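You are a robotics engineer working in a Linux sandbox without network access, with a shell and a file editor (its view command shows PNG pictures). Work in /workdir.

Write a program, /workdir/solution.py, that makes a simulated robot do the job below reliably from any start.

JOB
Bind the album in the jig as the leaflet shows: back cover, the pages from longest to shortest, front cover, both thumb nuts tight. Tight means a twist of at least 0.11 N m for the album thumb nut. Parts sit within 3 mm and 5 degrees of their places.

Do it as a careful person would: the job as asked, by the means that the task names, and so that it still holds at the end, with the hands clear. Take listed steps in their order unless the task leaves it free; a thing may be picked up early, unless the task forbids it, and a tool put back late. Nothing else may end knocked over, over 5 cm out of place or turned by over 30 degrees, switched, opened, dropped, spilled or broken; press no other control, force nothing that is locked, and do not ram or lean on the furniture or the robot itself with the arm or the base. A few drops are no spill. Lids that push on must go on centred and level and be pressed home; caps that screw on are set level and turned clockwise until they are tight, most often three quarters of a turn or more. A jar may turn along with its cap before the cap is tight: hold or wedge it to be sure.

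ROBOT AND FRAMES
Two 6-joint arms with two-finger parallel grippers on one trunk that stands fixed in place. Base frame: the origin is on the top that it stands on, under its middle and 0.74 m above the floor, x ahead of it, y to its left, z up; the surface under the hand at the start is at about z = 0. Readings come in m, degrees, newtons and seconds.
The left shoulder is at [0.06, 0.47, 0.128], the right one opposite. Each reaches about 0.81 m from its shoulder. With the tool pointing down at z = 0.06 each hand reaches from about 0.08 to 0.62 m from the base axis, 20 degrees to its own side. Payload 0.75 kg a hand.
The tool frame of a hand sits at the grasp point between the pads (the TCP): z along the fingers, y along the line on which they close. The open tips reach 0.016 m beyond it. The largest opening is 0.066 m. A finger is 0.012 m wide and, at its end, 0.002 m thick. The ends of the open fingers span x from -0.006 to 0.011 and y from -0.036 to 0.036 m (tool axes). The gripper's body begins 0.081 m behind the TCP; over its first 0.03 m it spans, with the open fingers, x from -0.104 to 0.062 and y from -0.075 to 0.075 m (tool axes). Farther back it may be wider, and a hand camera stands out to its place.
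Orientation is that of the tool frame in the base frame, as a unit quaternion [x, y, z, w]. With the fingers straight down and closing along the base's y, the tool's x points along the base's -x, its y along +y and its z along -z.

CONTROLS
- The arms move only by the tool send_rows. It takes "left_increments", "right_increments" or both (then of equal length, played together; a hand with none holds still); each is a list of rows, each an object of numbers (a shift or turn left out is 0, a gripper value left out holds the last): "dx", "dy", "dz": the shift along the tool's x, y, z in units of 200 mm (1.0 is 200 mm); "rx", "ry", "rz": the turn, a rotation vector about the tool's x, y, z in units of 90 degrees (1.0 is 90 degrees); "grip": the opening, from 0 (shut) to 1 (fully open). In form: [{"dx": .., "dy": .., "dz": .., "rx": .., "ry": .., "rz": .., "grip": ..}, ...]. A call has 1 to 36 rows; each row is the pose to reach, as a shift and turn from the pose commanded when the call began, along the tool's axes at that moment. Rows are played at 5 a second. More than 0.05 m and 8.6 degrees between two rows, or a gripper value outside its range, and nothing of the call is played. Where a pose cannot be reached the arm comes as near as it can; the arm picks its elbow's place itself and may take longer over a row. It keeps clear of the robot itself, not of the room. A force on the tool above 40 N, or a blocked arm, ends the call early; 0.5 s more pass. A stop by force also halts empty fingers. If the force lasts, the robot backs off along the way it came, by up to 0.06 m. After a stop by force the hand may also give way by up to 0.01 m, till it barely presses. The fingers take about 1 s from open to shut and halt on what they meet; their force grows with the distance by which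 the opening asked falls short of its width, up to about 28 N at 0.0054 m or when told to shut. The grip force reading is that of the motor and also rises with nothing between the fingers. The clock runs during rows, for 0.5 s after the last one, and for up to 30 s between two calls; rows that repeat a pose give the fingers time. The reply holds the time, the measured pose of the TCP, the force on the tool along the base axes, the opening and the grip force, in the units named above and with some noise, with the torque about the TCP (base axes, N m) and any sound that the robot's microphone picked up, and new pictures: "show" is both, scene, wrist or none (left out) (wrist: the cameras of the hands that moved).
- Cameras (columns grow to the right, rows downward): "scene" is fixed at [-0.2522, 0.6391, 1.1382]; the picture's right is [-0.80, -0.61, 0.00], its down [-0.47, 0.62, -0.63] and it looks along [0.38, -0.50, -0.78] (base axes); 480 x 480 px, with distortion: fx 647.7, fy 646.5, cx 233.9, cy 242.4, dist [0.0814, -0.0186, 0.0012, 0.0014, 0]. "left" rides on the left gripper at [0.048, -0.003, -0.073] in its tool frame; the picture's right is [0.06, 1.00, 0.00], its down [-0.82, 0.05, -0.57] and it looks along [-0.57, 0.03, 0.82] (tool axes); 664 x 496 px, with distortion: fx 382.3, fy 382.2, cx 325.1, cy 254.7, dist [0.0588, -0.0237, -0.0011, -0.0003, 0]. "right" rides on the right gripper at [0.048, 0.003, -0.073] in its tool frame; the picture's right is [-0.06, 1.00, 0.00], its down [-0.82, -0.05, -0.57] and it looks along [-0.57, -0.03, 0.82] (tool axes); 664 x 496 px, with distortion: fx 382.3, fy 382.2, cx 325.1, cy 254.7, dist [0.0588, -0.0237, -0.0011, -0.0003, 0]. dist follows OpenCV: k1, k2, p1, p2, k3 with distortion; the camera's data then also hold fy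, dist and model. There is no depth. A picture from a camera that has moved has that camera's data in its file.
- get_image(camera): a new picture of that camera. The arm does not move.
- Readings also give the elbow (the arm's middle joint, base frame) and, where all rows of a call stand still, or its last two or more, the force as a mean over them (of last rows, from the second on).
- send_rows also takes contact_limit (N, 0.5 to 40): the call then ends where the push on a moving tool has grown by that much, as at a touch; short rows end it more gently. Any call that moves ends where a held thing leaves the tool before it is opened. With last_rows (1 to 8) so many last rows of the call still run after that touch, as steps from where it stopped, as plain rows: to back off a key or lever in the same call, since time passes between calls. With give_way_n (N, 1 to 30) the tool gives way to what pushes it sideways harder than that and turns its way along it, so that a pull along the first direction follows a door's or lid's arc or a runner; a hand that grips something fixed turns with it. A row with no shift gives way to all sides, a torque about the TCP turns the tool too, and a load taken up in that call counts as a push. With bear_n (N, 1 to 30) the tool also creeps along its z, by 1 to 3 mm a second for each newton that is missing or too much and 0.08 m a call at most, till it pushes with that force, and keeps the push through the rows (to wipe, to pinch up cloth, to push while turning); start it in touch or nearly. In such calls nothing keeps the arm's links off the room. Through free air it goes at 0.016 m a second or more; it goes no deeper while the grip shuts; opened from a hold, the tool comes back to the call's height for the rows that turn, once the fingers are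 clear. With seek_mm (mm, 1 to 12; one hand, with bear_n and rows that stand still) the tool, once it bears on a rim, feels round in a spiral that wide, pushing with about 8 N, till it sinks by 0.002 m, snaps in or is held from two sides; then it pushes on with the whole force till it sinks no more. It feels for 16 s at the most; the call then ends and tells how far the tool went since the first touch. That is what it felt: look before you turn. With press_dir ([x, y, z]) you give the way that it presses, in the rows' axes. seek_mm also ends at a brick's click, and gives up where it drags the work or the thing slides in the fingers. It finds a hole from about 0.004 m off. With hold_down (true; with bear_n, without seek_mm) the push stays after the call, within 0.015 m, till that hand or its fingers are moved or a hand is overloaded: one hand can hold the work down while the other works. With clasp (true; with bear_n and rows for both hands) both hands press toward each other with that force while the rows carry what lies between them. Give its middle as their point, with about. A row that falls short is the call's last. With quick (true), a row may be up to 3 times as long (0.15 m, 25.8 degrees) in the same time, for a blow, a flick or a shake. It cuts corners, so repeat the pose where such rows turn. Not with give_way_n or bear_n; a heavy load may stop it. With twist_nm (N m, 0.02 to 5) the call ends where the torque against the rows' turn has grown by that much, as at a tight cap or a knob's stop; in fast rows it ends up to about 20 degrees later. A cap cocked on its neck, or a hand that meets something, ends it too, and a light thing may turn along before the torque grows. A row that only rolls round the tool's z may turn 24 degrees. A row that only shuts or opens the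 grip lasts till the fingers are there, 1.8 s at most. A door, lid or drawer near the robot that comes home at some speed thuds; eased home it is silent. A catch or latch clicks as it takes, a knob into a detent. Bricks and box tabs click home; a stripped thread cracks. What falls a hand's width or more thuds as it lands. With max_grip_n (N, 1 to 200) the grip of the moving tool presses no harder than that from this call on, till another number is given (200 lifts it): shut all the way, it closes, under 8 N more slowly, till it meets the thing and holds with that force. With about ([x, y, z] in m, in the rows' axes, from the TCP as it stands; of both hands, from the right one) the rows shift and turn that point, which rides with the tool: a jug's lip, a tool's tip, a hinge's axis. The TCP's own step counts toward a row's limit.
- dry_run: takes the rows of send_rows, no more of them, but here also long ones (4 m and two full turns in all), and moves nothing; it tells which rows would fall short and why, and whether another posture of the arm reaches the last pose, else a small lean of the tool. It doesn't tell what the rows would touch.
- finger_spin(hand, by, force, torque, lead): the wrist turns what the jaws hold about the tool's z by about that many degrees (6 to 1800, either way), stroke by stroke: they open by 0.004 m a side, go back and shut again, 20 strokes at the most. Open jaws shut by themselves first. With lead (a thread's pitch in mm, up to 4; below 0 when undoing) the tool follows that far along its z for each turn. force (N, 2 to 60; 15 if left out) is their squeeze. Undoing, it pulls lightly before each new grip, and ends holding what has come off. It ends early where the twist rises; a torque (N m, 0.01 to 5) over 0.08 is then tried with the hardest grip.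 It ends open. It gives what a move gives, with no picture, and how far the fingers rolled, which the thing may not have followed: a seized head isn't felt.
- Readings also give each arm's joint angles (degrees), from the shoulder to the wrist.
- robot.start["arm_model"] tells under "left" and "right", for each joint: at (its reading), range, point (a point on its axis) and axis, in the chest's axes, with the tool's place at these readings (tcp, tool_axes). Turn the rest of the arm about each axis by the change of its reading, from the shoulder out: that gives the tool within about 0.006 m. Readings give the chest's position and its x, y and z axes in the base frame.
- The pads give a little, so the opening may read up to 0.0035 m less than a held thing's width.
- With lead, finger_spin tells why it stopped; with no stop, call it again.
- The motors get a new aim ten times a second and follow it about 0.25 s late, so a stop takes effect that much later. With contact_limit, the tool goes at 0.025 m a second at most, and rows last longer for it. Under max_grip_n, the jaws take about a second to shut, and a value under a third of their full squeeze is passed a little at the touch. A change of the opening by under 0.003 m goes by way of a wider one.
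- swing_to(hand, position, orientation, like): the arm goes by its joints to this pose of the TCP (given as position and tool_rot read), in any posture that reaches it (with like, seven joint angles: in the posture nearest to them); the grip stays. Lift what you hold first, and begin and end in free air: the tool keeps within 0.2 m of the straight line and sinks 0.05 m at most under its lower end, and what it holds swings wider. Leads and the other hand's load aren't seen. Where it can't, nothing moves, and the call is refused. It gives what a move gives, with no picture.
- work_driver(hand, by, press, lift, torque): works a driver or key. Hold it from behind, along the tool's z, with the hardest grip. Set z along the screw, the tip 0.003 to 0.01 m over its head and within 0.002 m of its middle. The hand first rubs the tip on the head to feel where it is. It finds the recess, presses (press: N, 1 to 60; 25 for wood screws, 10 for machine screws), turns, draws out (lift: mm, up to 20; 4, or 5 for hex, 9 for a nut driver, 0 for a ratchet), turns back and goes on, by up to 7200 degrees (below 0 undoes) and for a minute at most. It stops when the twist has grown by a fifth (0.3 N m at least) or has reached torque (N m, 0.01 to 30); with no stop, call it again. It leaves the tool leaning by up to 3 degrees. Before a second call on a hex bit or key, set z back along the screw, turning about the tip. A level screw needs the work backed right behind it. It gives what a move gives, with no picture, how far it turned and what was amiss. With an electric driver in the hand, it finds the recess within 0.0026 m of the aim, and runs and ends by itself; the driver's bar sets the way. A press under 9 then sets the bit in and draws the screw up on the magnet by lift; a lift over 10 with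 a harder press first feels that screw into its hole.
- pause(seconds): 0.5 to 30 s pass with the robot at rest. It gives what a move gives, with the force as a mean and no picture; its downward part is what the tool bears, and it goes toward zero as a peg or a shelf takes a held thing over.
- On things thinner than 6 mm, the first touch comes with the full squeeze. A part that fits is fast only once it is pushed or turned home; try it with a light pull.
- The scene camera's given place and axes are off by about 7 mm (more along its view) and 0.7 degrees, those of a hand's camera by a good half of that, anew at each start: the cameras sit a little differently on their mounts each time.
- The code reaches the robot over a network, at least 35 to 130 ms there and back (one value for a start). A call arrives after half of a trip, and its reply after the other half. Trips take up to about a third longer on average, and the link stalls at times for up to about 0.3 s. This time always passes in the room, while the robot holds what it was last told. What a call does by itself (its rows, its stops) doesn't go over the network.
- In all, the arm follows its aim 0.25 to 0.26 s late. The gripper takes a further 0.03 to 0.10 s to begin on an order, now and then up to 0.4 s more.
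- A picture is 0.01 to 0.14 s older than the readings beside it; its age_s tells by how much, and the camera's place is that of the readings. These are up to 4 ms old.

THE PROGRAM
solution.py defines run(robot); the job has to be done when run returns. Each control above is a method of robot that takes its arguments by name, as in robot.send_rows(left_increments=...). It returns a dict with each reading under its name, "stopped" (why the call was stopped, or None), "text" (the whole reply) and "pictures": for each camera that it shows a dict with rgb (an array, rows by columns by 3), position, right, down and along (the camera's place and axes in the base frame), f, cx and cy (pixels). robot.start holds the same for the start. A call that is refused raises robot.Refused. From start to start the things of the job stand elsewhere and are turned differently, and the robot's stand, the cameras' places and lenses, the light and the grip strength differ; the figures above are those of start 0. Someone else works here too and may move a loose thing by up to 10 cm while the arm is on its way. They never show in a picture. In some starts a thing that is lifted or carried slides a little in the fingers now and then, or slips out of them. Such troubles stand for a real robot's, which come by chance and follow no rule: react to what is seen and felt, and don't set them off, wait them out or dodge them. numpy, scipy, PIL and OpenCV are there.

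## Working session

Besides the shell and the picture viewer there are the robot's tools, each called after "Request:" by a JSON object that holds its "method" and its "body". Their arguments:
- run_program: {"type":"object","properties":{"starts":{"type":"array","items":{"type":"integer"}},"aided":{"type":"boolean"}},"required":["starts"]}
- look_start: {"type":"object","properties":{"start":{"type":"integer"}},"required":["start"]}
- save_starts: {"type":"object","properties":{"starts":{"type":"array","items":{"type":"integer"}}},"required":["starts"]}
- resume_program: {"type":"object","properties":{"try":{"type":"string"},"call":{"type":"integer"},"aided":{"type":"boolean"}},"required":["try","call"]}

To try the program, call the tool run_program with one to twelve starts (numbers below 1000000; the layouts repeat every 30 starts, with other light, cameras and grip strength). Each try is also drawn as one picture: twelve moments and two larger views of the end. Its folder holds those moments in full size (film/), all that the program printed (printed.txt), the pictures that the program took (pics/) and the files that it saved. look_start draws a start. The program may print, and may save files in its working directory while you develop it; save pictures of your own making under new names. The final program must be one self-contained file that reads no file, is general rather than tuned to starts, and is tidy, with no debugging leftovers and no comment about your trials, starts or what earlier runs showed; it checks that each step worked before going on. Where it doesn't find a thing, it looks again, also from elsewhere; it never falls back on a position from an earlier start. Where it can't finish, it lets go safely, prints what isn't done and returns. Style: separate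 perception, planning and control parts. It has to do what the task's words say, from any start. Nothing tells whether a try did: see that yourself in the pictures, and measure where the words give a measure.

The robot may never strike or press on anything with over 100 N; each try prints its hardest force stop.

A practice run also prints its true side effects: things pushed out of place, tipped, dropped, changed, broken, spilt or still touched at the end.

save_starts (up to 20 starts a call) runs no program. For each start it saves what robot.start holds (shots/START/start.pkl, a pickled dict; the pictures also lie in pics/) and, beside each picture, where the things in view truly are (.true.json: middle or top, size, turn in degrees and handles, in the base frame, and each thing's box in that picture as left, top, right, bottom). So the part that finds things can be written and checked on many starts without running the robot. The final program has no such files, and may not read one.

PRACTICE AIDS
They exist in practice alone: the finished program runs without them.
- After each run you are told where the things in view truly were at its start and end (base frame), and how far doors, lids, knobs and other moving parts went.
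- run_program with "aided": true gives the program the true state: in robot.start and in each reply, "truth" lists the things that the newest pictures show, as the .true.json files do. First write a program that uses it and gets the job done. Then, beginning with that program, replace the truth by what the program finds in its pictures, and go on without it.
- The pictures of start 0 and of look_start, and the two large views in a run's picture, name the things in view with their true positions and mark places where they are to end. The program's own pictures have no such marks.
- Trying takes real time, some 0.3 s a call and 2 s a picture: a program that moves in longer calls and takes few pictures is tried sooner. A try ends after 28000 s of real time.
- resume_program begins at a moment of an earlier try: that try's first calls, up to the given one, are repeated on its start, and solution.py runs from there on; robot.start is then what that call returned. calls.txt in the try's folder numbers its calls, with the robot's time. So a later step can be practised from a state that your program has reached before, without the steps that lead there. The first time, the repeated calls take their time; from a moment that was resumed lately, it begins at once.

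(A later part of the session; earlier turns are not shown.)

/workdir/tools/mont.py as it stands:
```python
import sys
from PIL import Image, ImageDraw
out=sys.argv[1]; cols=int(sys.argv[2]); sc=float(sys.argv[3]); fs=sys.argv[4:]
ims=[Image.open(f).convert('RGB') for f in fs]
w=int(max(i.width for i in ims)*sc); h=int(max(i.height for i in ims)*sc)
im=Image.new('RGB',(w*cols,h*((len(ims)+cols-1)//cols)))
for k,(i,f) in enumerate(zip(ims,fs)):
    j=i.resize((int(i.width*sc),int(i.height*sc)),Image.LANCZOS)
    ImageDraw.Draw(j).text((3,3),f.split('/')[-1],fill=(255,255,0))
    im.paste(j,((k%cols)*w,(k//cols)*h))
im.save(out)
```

View /workdir/view/slip165.png

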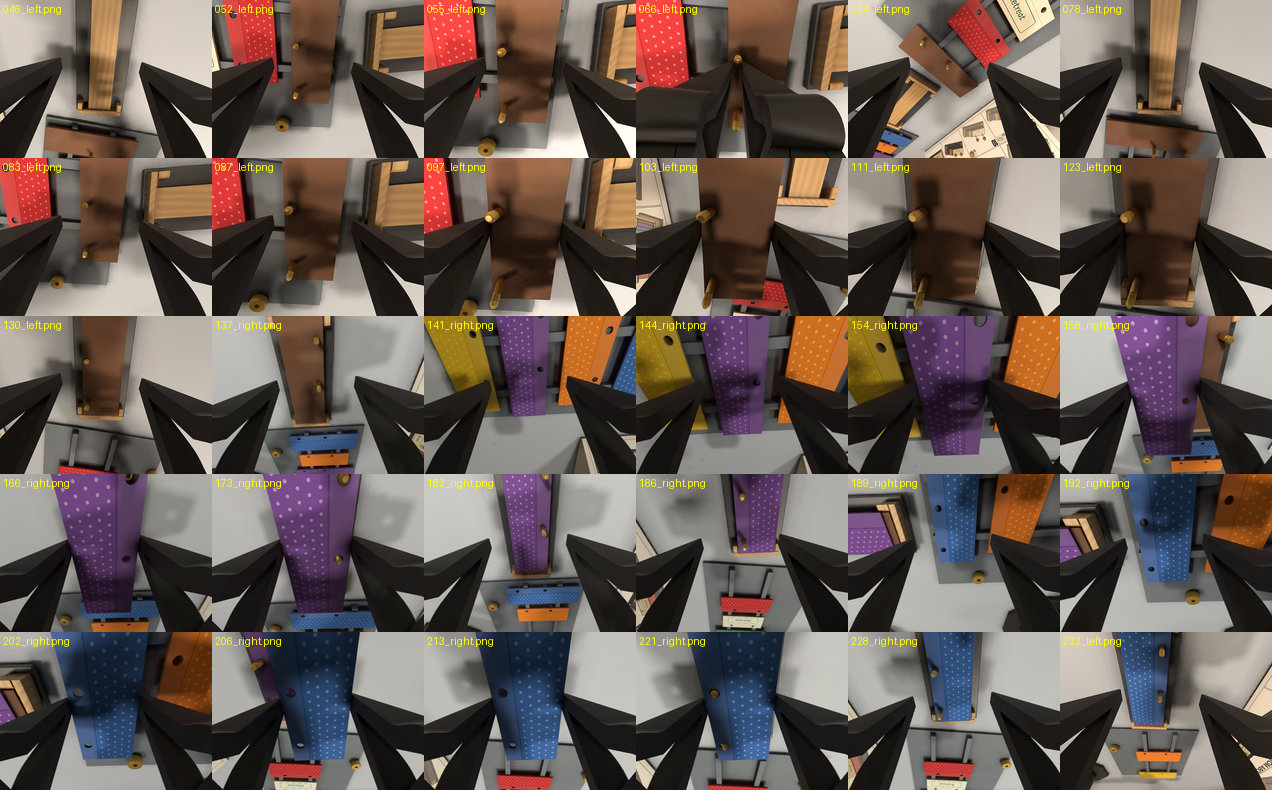

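Request:
{"method": "run_program", "body": {"starts": [170,171,172,173,174,175]}}

```text
start 170: the program ran to its end; ended at 976 s after 698 calls; force stops 0; side effects: none; picture: runs/052_start170/film.png
truly, at the start (base frame, m): binding jig middle [0.235, 0.02, 0.013], turned -90.0 degrees; album back cover middle [0.291, 0.187, 0.034], turned 5.0 degrees; album page middle [0.292, -0.324, 0.018], turned 6.0 degrees; album page middle [0.277, -0.173, 0.018], turned 6.0 degrees; album page middle [0.272, 0.415, 0.018], turned 5.0 degrees; album page middle [0.3, -0.4, 0.018], turned 6.0 degrees; album page middle [0.284, -0.249, 0.018], turned 6.0 degrees; album page middle [0.284, 0.263, 0.018], turned 5.0 degrees; album front cover middle [0.278, 0.339, 0.018], turned 5.0 degrees; album thumb nut middle [0.166, 0.215, 0.013], turned -85.0 degrees; album thumb nut middle [0.177, -0.222, 0.013], turned -88.0 degrees; album leaflet middle [0.526, 0.04, 0.133], turned -94.0 degrees; first album board middle [0.256, 0.299, 0.008], turned -85.0 degrees; second album board middle [0.263, -0.289, 0.008], turned -84.0 degrees
truly, at the end (base frame, m): binding jig middle [0.235, 0.02, 0.013], turned -90.0 degrees; album back cover middle [0.235, 0.02, 0.04], turned -90.0 degrees; album page middle [0.236, 0.025, 0.028], turned -90.0 degrees; album page middle [0.235, 0.029, 0.031], turned -91.0 degrees; album page middle [0.236, 0.034, 0.034], turned -90.0 degrees; album page middle [0.235, 0.04, 0.037], turned -91.0 degrees; album page middle [0.235, 0.045, 0.04], turned -90.0 degrees; album page middle [0.235, 0.05, 0.043], turned -91.0 degrees; album front cover middle [0.236, 0.055, 0.046], turned -90.0 degrees; album thumb nut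 middle [0.255, 0.084, 0.055], turned -110.0 degrees; album thumb nut middle [0.254, 0.024, 0.055], turned -108.0 degrees; first album board middle [0.256, 0.299, 0.008], turned -85.0 degrees; second album board middle [0.263, -0.289, 0.008], turned -84.0 degrees

start 171: the program ran to its end; ended at 1313 s after 904 calls; force stops 0; side effects: none; picture: runs/052_start171/film.png
truly, at the start (base frame, m): binding jig middle [0.285, -0.08, 0.013], turned -90.0 degrees; album back cover middle [0.313, 0.101, 0.034], turned 3.0 degrees; album page middle [0.338, -0.395, 0.018], turned 4.0 degrees; album page middle [0.327, -0.244, 0.018], turned 4.0 degrees; album page middle [0.299, 0.329, 0.018], turned 3.0 degrees; album page middle [0.344, -0.471, 0.018], turned 4.0 degrees; album page middle [0.333, -0.32, 0.018], turned 4.0 degrees; album page middle [0.308, 0.177, 0.018], turned 3.0 degrees; album front cover middle [0.304, 0.253, 0.018], turned 3.0 degrees; album thumb nut middle [0.189, 0.132, 0.013], turned -87.0 degrees; album thumb nut middle [0.208, -0.29, 0.013], turned -86.0 degrees; album leaflet middle [0.566, -0.064, 0.133], turned -88.0 degrees; first album board middle [0.281, 0.214, 0.008], turned -87.0 degrees; second album board middle [0.311, -0.359, 0.008], turned -86.0 degrees
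truly, at the end (base frame, m): binding jig middle [0.285, -0.08, 0.013], turned -90.0 degrees; album back cover middle [0.285, -0.079, 0.04], turned -90.0 degrees; album page middle [0.284, -0.076, 0.028], turned -90.0 degrees; album page middle [0.286, -0.071, 0.031], turned -90.0 degrees; album page middle [0.286, -0.066, 0.034], turned -90.0 degrees; album page middle [0.284, -0.06, 0.037], turned -90.0 degrees; album page middle [0.284, -0.054, 0.04], turned -90.0 degrees; album page middle [0.286, -0.051, 0.043], turned -90.0 degrees; album front cover middle [0.285, -0.045, 0.046], turned -90.0 degrees; album thumb nut middle [0.304, -0.015, 0.055], turned 28.0 degrees; album thumb nut middle [0.304, -0.075, 0.055], turned -103.0 degrees; second album board middle [0.311, -0.359, 0.008], turned -86.0 degrees; first album board middle [0.281, 0.214, 0.008], turned -87.0 degrees
the second thumb nut does not sit on a post
the right arm stopped: stopped in row 7 (right hand): the held thing left the tool; the commanded pose is now the measured one
the second thumb nut lies another way than it seemed
the second thumb nut lies another way than it seemed

start 172: the program ran to its end; ended at 952 s after 737 calls; force stops 0; side effects: none; picture: runs/052_start172/film.png
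truly, at the start (base frame, m): binding jig middle [0.252, -0.09, 0.013], turned 148.0 degrees; album back cover middle [0.248, 0.091, 0.034], turned -6.0 degrees; album page middle [0.279, -0.39, 0.018], turned 0.0 degrees; album page middle [0.277, -0.238, 0.018], turned 0.0 degrees; album page middle [0.272, 0.317, 0.018], turned -6.0 degrees; album page middle [0.279, -0.466, 0.018], turned 0.0 degrees; album page middle [0.278, -0.314, 0.018], turned 0.0 degrees; album page middle [0.256, 0.166, 0.018], turned -6.0 degrees; album front cover middle [0.264, 0.242, 0.018], turned -6.0 degrees; album thumb nut middle [0.13, 0.141, 0.013], turned -96.0 degrees; album thumb nut middle [0.156, -0.277, 0.013], turned -90.0 degrees; album leaflet middle [0.529, -0.074, 0.133], turned -88.0 degrees; first album board middle [0.235, 0.207, 0.008], turned -96.0 degrees; second album board middle [0.253, -0.352, 0.008], turned -90.0 degrees
truly, at the end (base frame, m): binding jig middle [0.252, -0.09, 0.013], turned 148.0 degrees; album back cover middle [0.252, -0.09, 0.04], turned -33.0 degrees; album page middle [0.249, -0.087, 0.028], turned -32.0 degrees; album page middle [0.244, -0.085, 0.031], turned -32.0 degrees; album page middle [0.242, -0.083, 0.034], turned -31.0 degrees; album page middle [0.236, -0.079, 0.037], turned -32.0 degrees; album page middle [0.232, -0.076, 0.04], turned -32.0 degrees; album page middle [0.227, -0.075, 0.043], turned -32.0 degrees; album front cover middle [0.223, -0.071, 0.046], turned -33.0 degrees; album thumb nut middle [0.209, -0.04, 0.055], turned -121.0 degrees; album thumb nut middle [0.259, -0.072, 0.055], turned -111.0 degrees; second album board middle [0.253, -0.352, 0.008], turned -90.0 degrees; first album board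 middle [0.235, 0.207, 0.008], turned -96.0 degrees
the back cover is caught; lifting it again
the green page is caught; lifting it again

start 173: the program ran to its end; ended at 970 s after 700 calls; force stops 0; side effects: none; picture: runs/052_start173/film.png
truly, at the start (base frame, m): binding jig middle [0.326, -0.035, 0.013], turned -57.0 degrees; album back cover middle [0.355, 0.156, 0.034], turned -6.0 degrees; album page middle [0.389, -0.364, 0.018], turned 9.0 degrees; album page middle [0.365, -0.214, 0.018], turned 9.0 degrees; album page middle [0.378, 0.383, 0.018], turned -6.0 degrees; album page middle [0.4, -0.439, 0.018], turned 9.0 degrees; album page middle [0.377, -0.289, 0.018], turned 9.0 degrees; album page middle [0.363, 0.231, 0.018], turned -6.0 degrees; album front cover middle [0.371, 0.307, 0.018], turned -6.0 degrees; album thumb nut middle [0.237, 0.206, 0.013], turned -96.0 degrees; album thumb nut middle [0.25, -0.27, 0.013], turned -81.0 degrees; second album board middle [0.358, -0.33, 0.008], turned -81.0 degrees; first album board middle [0.342, 0.272, 0.008], turned -96.0 degrees; album leaflet middle [0.623, -0.042, 0.133], turned -89.0 degrees
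truly, at the end (base frame, m): binding jig middle [0.326, -0.035, 0.013], turned -57.0 degrees; album back cover middle [0.326, -0.035, 0.04], turned -57.0 degrees; album page middle [0.324, -0.031, 0.028], turned -57.0 degrees; album page middle [0.321, -0.027, 0.031], turned -57.0 degrees; album page middle [0.32, -0.024, 0.034], turned -57.0 degrees; album page middle [0.315, -0.019, 0.037], turned -57.0 degrees; album page middle [0.314, -0.014, 0.04], turned -58.0 degrees; album page middle [0.312, -0.011, 0.043], turned -57.0 degrees; album front cover middle [0.308, -0.007, 0.046], turned -58.0 degrees; album thumb nut middle [0.308, 0.029, 0.055], turned -125.0 degrees; album thumb nut middle [0.34, -0.022, 0.055], turned -99.0 degrees; second album board middle [0.358, -0.33, 0.008], turned -81.0 degrees; first album board middle [0.342, 0.272, 0.008], turned -96.0 degrees

start 174: the program ran to its end; ended at 917 s after 679 calls; force stops 0; side effects: none; picture: runs/052_start174/film.png
truly, at the start (base frame, m): binding jig middle [0.235, 0.048, 0.013], turned 170.0 degrees; album back cover middle [0.303, 0.178, 0.034], turned 6.0 degrees; album page middle [0.271, -0.291, 0.018], turned 1.0 degrees; album page middle [0.269, -0.139, 0.018], turned 1.0 degrees; album page middle [0.279, 0.405, 0.018], turned 6.0 degrees; album page middle [0.272, -0.367, 0.018], turned 1.0 degrees; album page middle [0.27, -0.215, 0.018], turned 1.0 degrees; album page middle [0.295, 0.254, 0.018], turned 6.0 degrees; album front cover middle [0.287, 0.329, 0.018], turned 6.0 degrees; album thumb nut middle [0.178, 0.184, 0.013], turned -133.0 degrees; album thumb nut middle [0.147, -0.179, 0.013], turned -89.0 degrees; first album board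 middle [0.266, 0.289, 0.008], turned -84.0 degrees; album leaflet middle [0.534, 0.023, 0.133], turned -91.0 degrees; second album board middle [0.245, -0.254, 0.008], turned -89.0 degrees
truly, at the end (base frame, m): binding jig middle [0.235, 0.048, 0.013], turned 170.0 degrees; album back cover middle [0.236, 0.048, 0.04], turned -11.0 degrees; album page middle [0.232, 0.047, 0.028], turned -11.0 degrees; album page middle [0.227, 0.048, 0.031], turned -11.0 degrees; album page middle [0.222, 0.051, 0.034], turned -11.0 degrees; album page middle [0.218, 0.052, 0.037], turned -10.0 degrees; album page middle [0.213, 0.052, 0.04], turned -10.0 degrees; album page middle [0.208, 0.054, 0.043], turned -10.0 degrees; album front cover middle [0.202, 0.054, 0.046], turned -10.0 degrees; album thumb nut middle [0.235, 0.067, 0.055], turned -169.0 degrees; album thumb nut middle [0.176, 0.078, 0.055], turned -109.0 degrees; first album board middle [0.266, 0.289, 0.008], turned -84.0 degrees; second album board middle [0.245, -0.254, 0.008], turned -89.0 degrees

start 175: the program ran to its end; ended at 964 s after 704 calls; force stops 0; side effects: none; picture: runs/052_start175/film.png
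truly, at the start (base frame, m): binding jig middle [0.285, -0.03, 0.013], turned -90.0 degrees; album back cover middle [0.311, 0.129, 0.034], turned 2.0 degrees; album page middle [0.314, -0.355, 0.018], turned 9.0 degrees; album page middle [0.29, -0.205, 0.018], turned 9.0 degrees; album page middle [0.304, 0.357, 0.018], turned 2.0 degrees; album page middle [0.326, -0.43, 0.018], turned 9.0 degrees; album page middle [0.302, -0.28, 0.018], turned 9.0 degrees; album page middle [0.309, 0.205, 0.018], turned 2.0 degrees; album front cover middle [0.306, 0.281, 0.018], turned 2.0 degrees; album thumb nut middle [0.199, 0.183, 0.013], turned -71.0 degrees; album thumb nut middle [0.175, -0.262, 0.013], turned -81.0 degrees; second album board middle [0.283, -0.322, 0.008], turned -81.0 degrees; album leaflet middle [0.571, -0.036, 0.133], turned -90.0 degrees; first album board middle [0.282, 0.243, 0.008], turned -88.0 degrees
truly, at the end (base frame, m): binding jig middle [0.285, -0.03, 0.013], turned -90.0 degrees; album back cover middle [0.285, -0.03, 0.04], turned -90.0 degrees; album page middle [0.285, -0.025, 0.028], turned -91.0 degrees; album page middle [0.284, -0.021, 0.031], turned -91.0 degrees; album page middle [0.285, -0.017, 0.034], turned -91.0 degrees; album page middle [0.285, -0.012, 0.037], turned -91.0 degrees; album page middle [0.285, -0.006, 0.04], turned -91.0 degrees; album page middle [0.286, -0.001, 0.043], turned -91.0 degrees; album front cover middle [0.285, 0.005, 0.046], turned -91.0 degrees; album thumb nut middle [0.305, 0.033, 0.055], turned -96.0 degrees; album thumb nut middle [0.304, -0.027, 0.055], turned -105.0 degrees; second album board middle [0.283, -0.322, 0.008], turned -81.0 degrees; first album board middle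 [0.282, 0.243, 0.008], turned -88.0 degrees
```

```bash
cd /workdir && R=runs/052_start171; ls $R/pics | grep png | tail -75 | tr '\n' ' '; python tools/mont.py view/nut171.png 7 0.28 $(ls $R/pics/*.png | tail -66 | head -56)
```

```text
346_right.png 353_left.png 357_left.png 360_left.png 369_left.png 375_left.png 381_left.png 392_left.png 398_left.png 401_left.png 405_left.png 408_left.png 417_left.png 422_left.png 430_left.png 440_left.png 444_left.png 449_right.png 452_right.png 455_right.png 467_right.png 471_right.png 477_right.png 490_right.png 501_right.png 507_right.png 514_right.png 522_right.png 529_right.png 536_right.png 543_right.png 553_right.png 579_right.png 607_right.png 620_left.png 623_left.png 627_left.png 638_left.png 642_left.png 650_left.png 664_left.png 669_right.png 672_right.png 675_right.png 678_right.png 681_right.png 692_right.png 702_right.png 707_left.png 710_left.png 723_left.png 737_left.png 741_left.png 744_left.png 747_left.png 750_left.png 761_left.png 774_left.png 777_left.png 780_left.png 783_left.png 793_left.png 797_left.png 803_left.png 827_left.png 839_right.png 847_right.png 855_right.png 862_right.png 868_right.png 875_right.png 882_right.png 897_right.png 925_right.png 952_right.png 
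```

View /workdir/view/nut171.png

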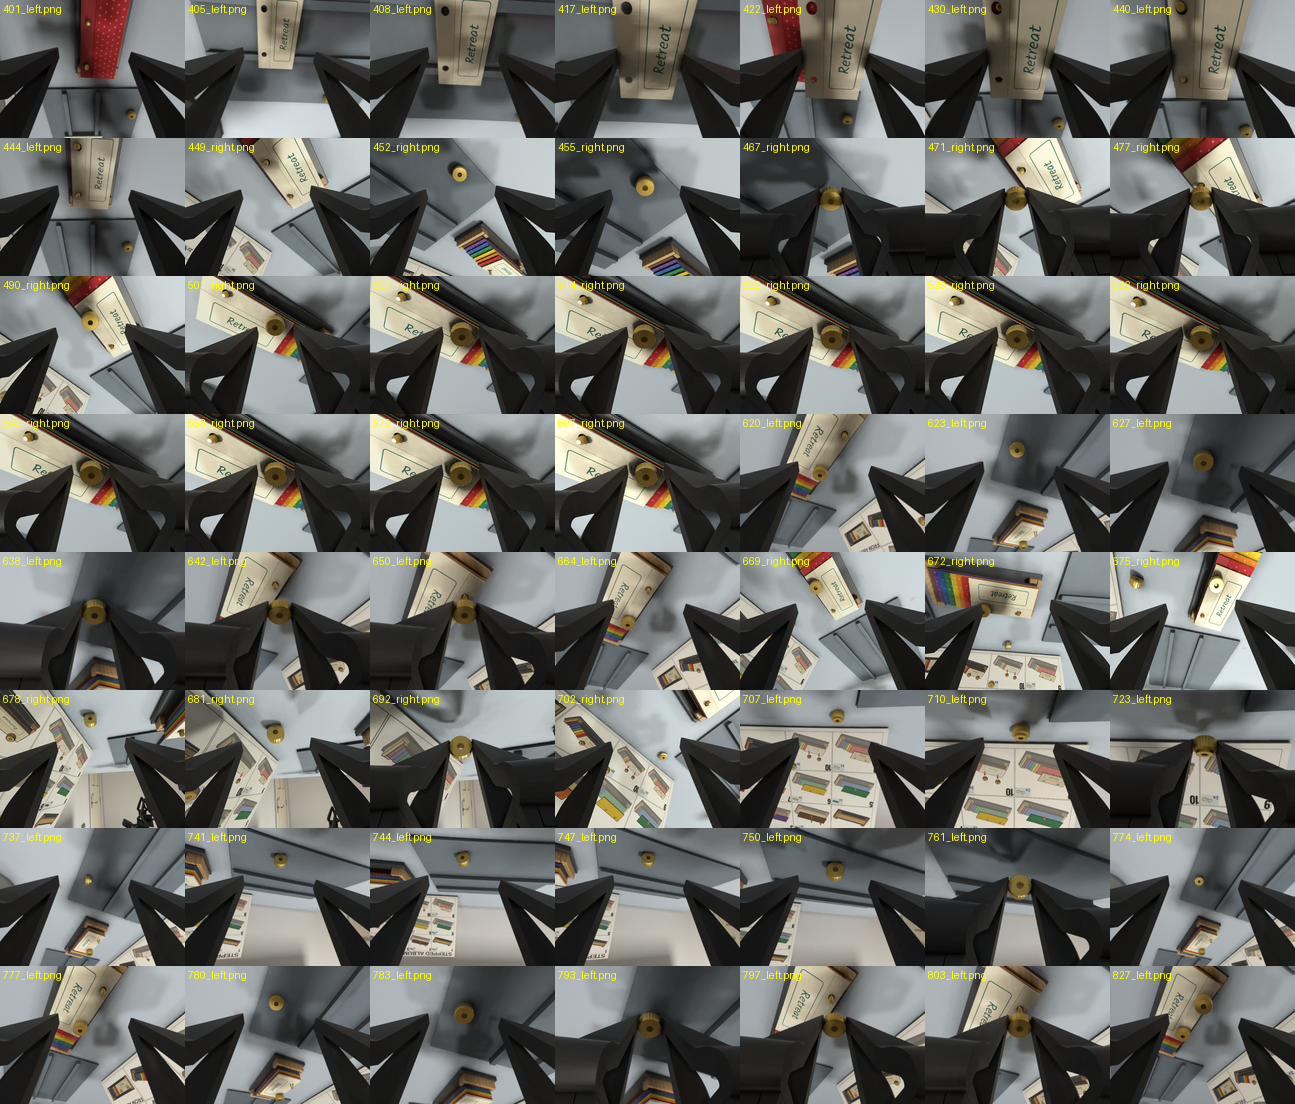

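View /workdir/runs/052_start171/film.png

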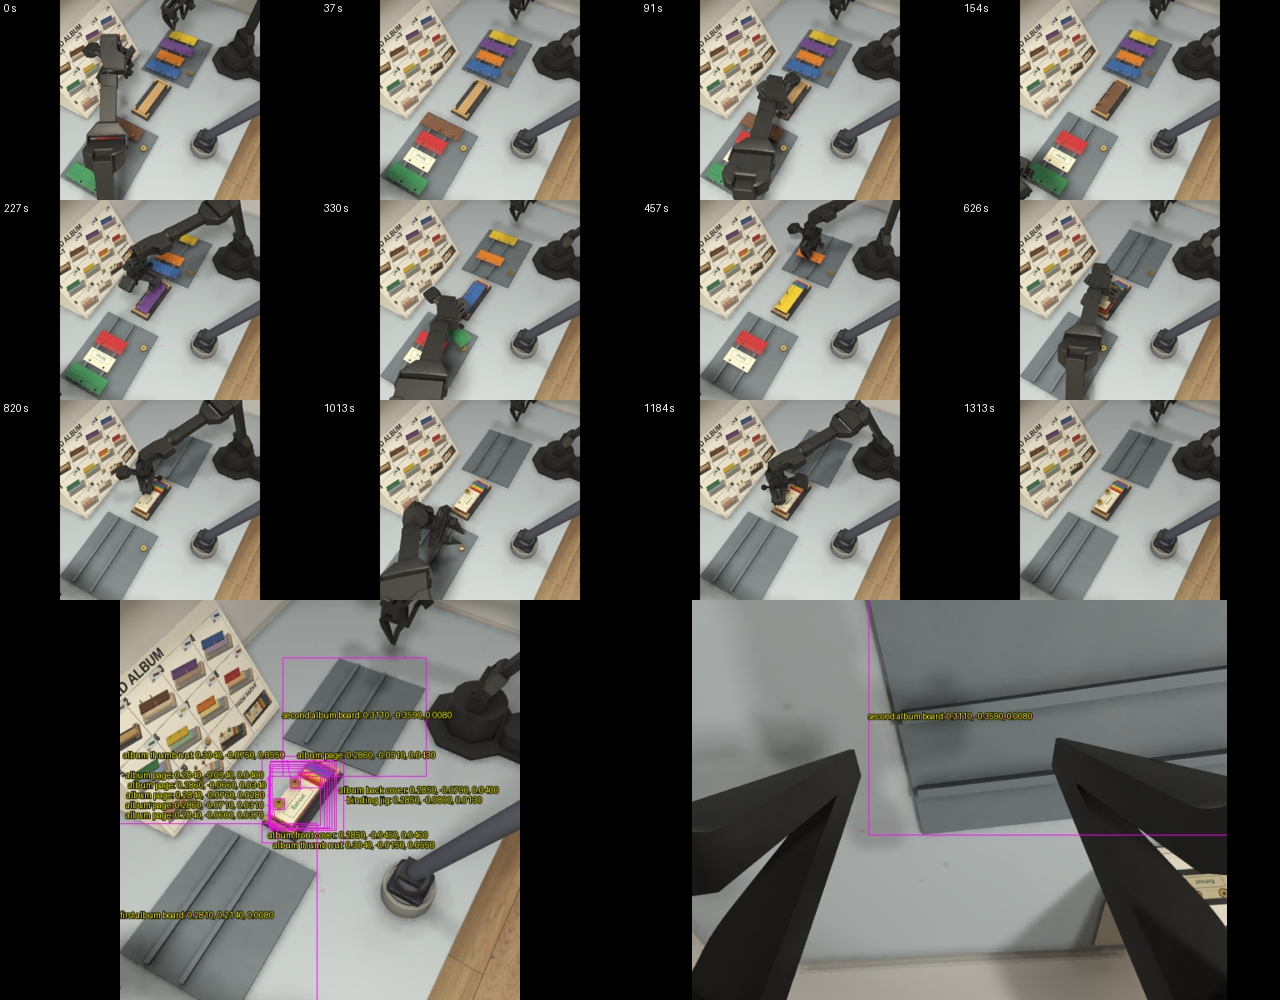

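```bash
cd /workdir && for r in runs/050_start146 runs/051_start169 runs/052_start175; do cmp solution.py $r/solution.py && echo "same as $r"; done; grep -nE "^(import|from) " solution.py; grep -nEi "open\(|truth|debug|imwrite|\.save\(|pickle|TODO|start [0-9]|trial" solution.py
```

```text
same as runs/050_start146
same as runs/051_start169
same as runs/052_start175
1:from itertools import product
3:import cv2
4:import numpy as np
5:from scipy.optimize import least_squares, linprog
6:from scipy.spatial import ConvexHull
7:from scipy.spatial.transform import Rotation
```

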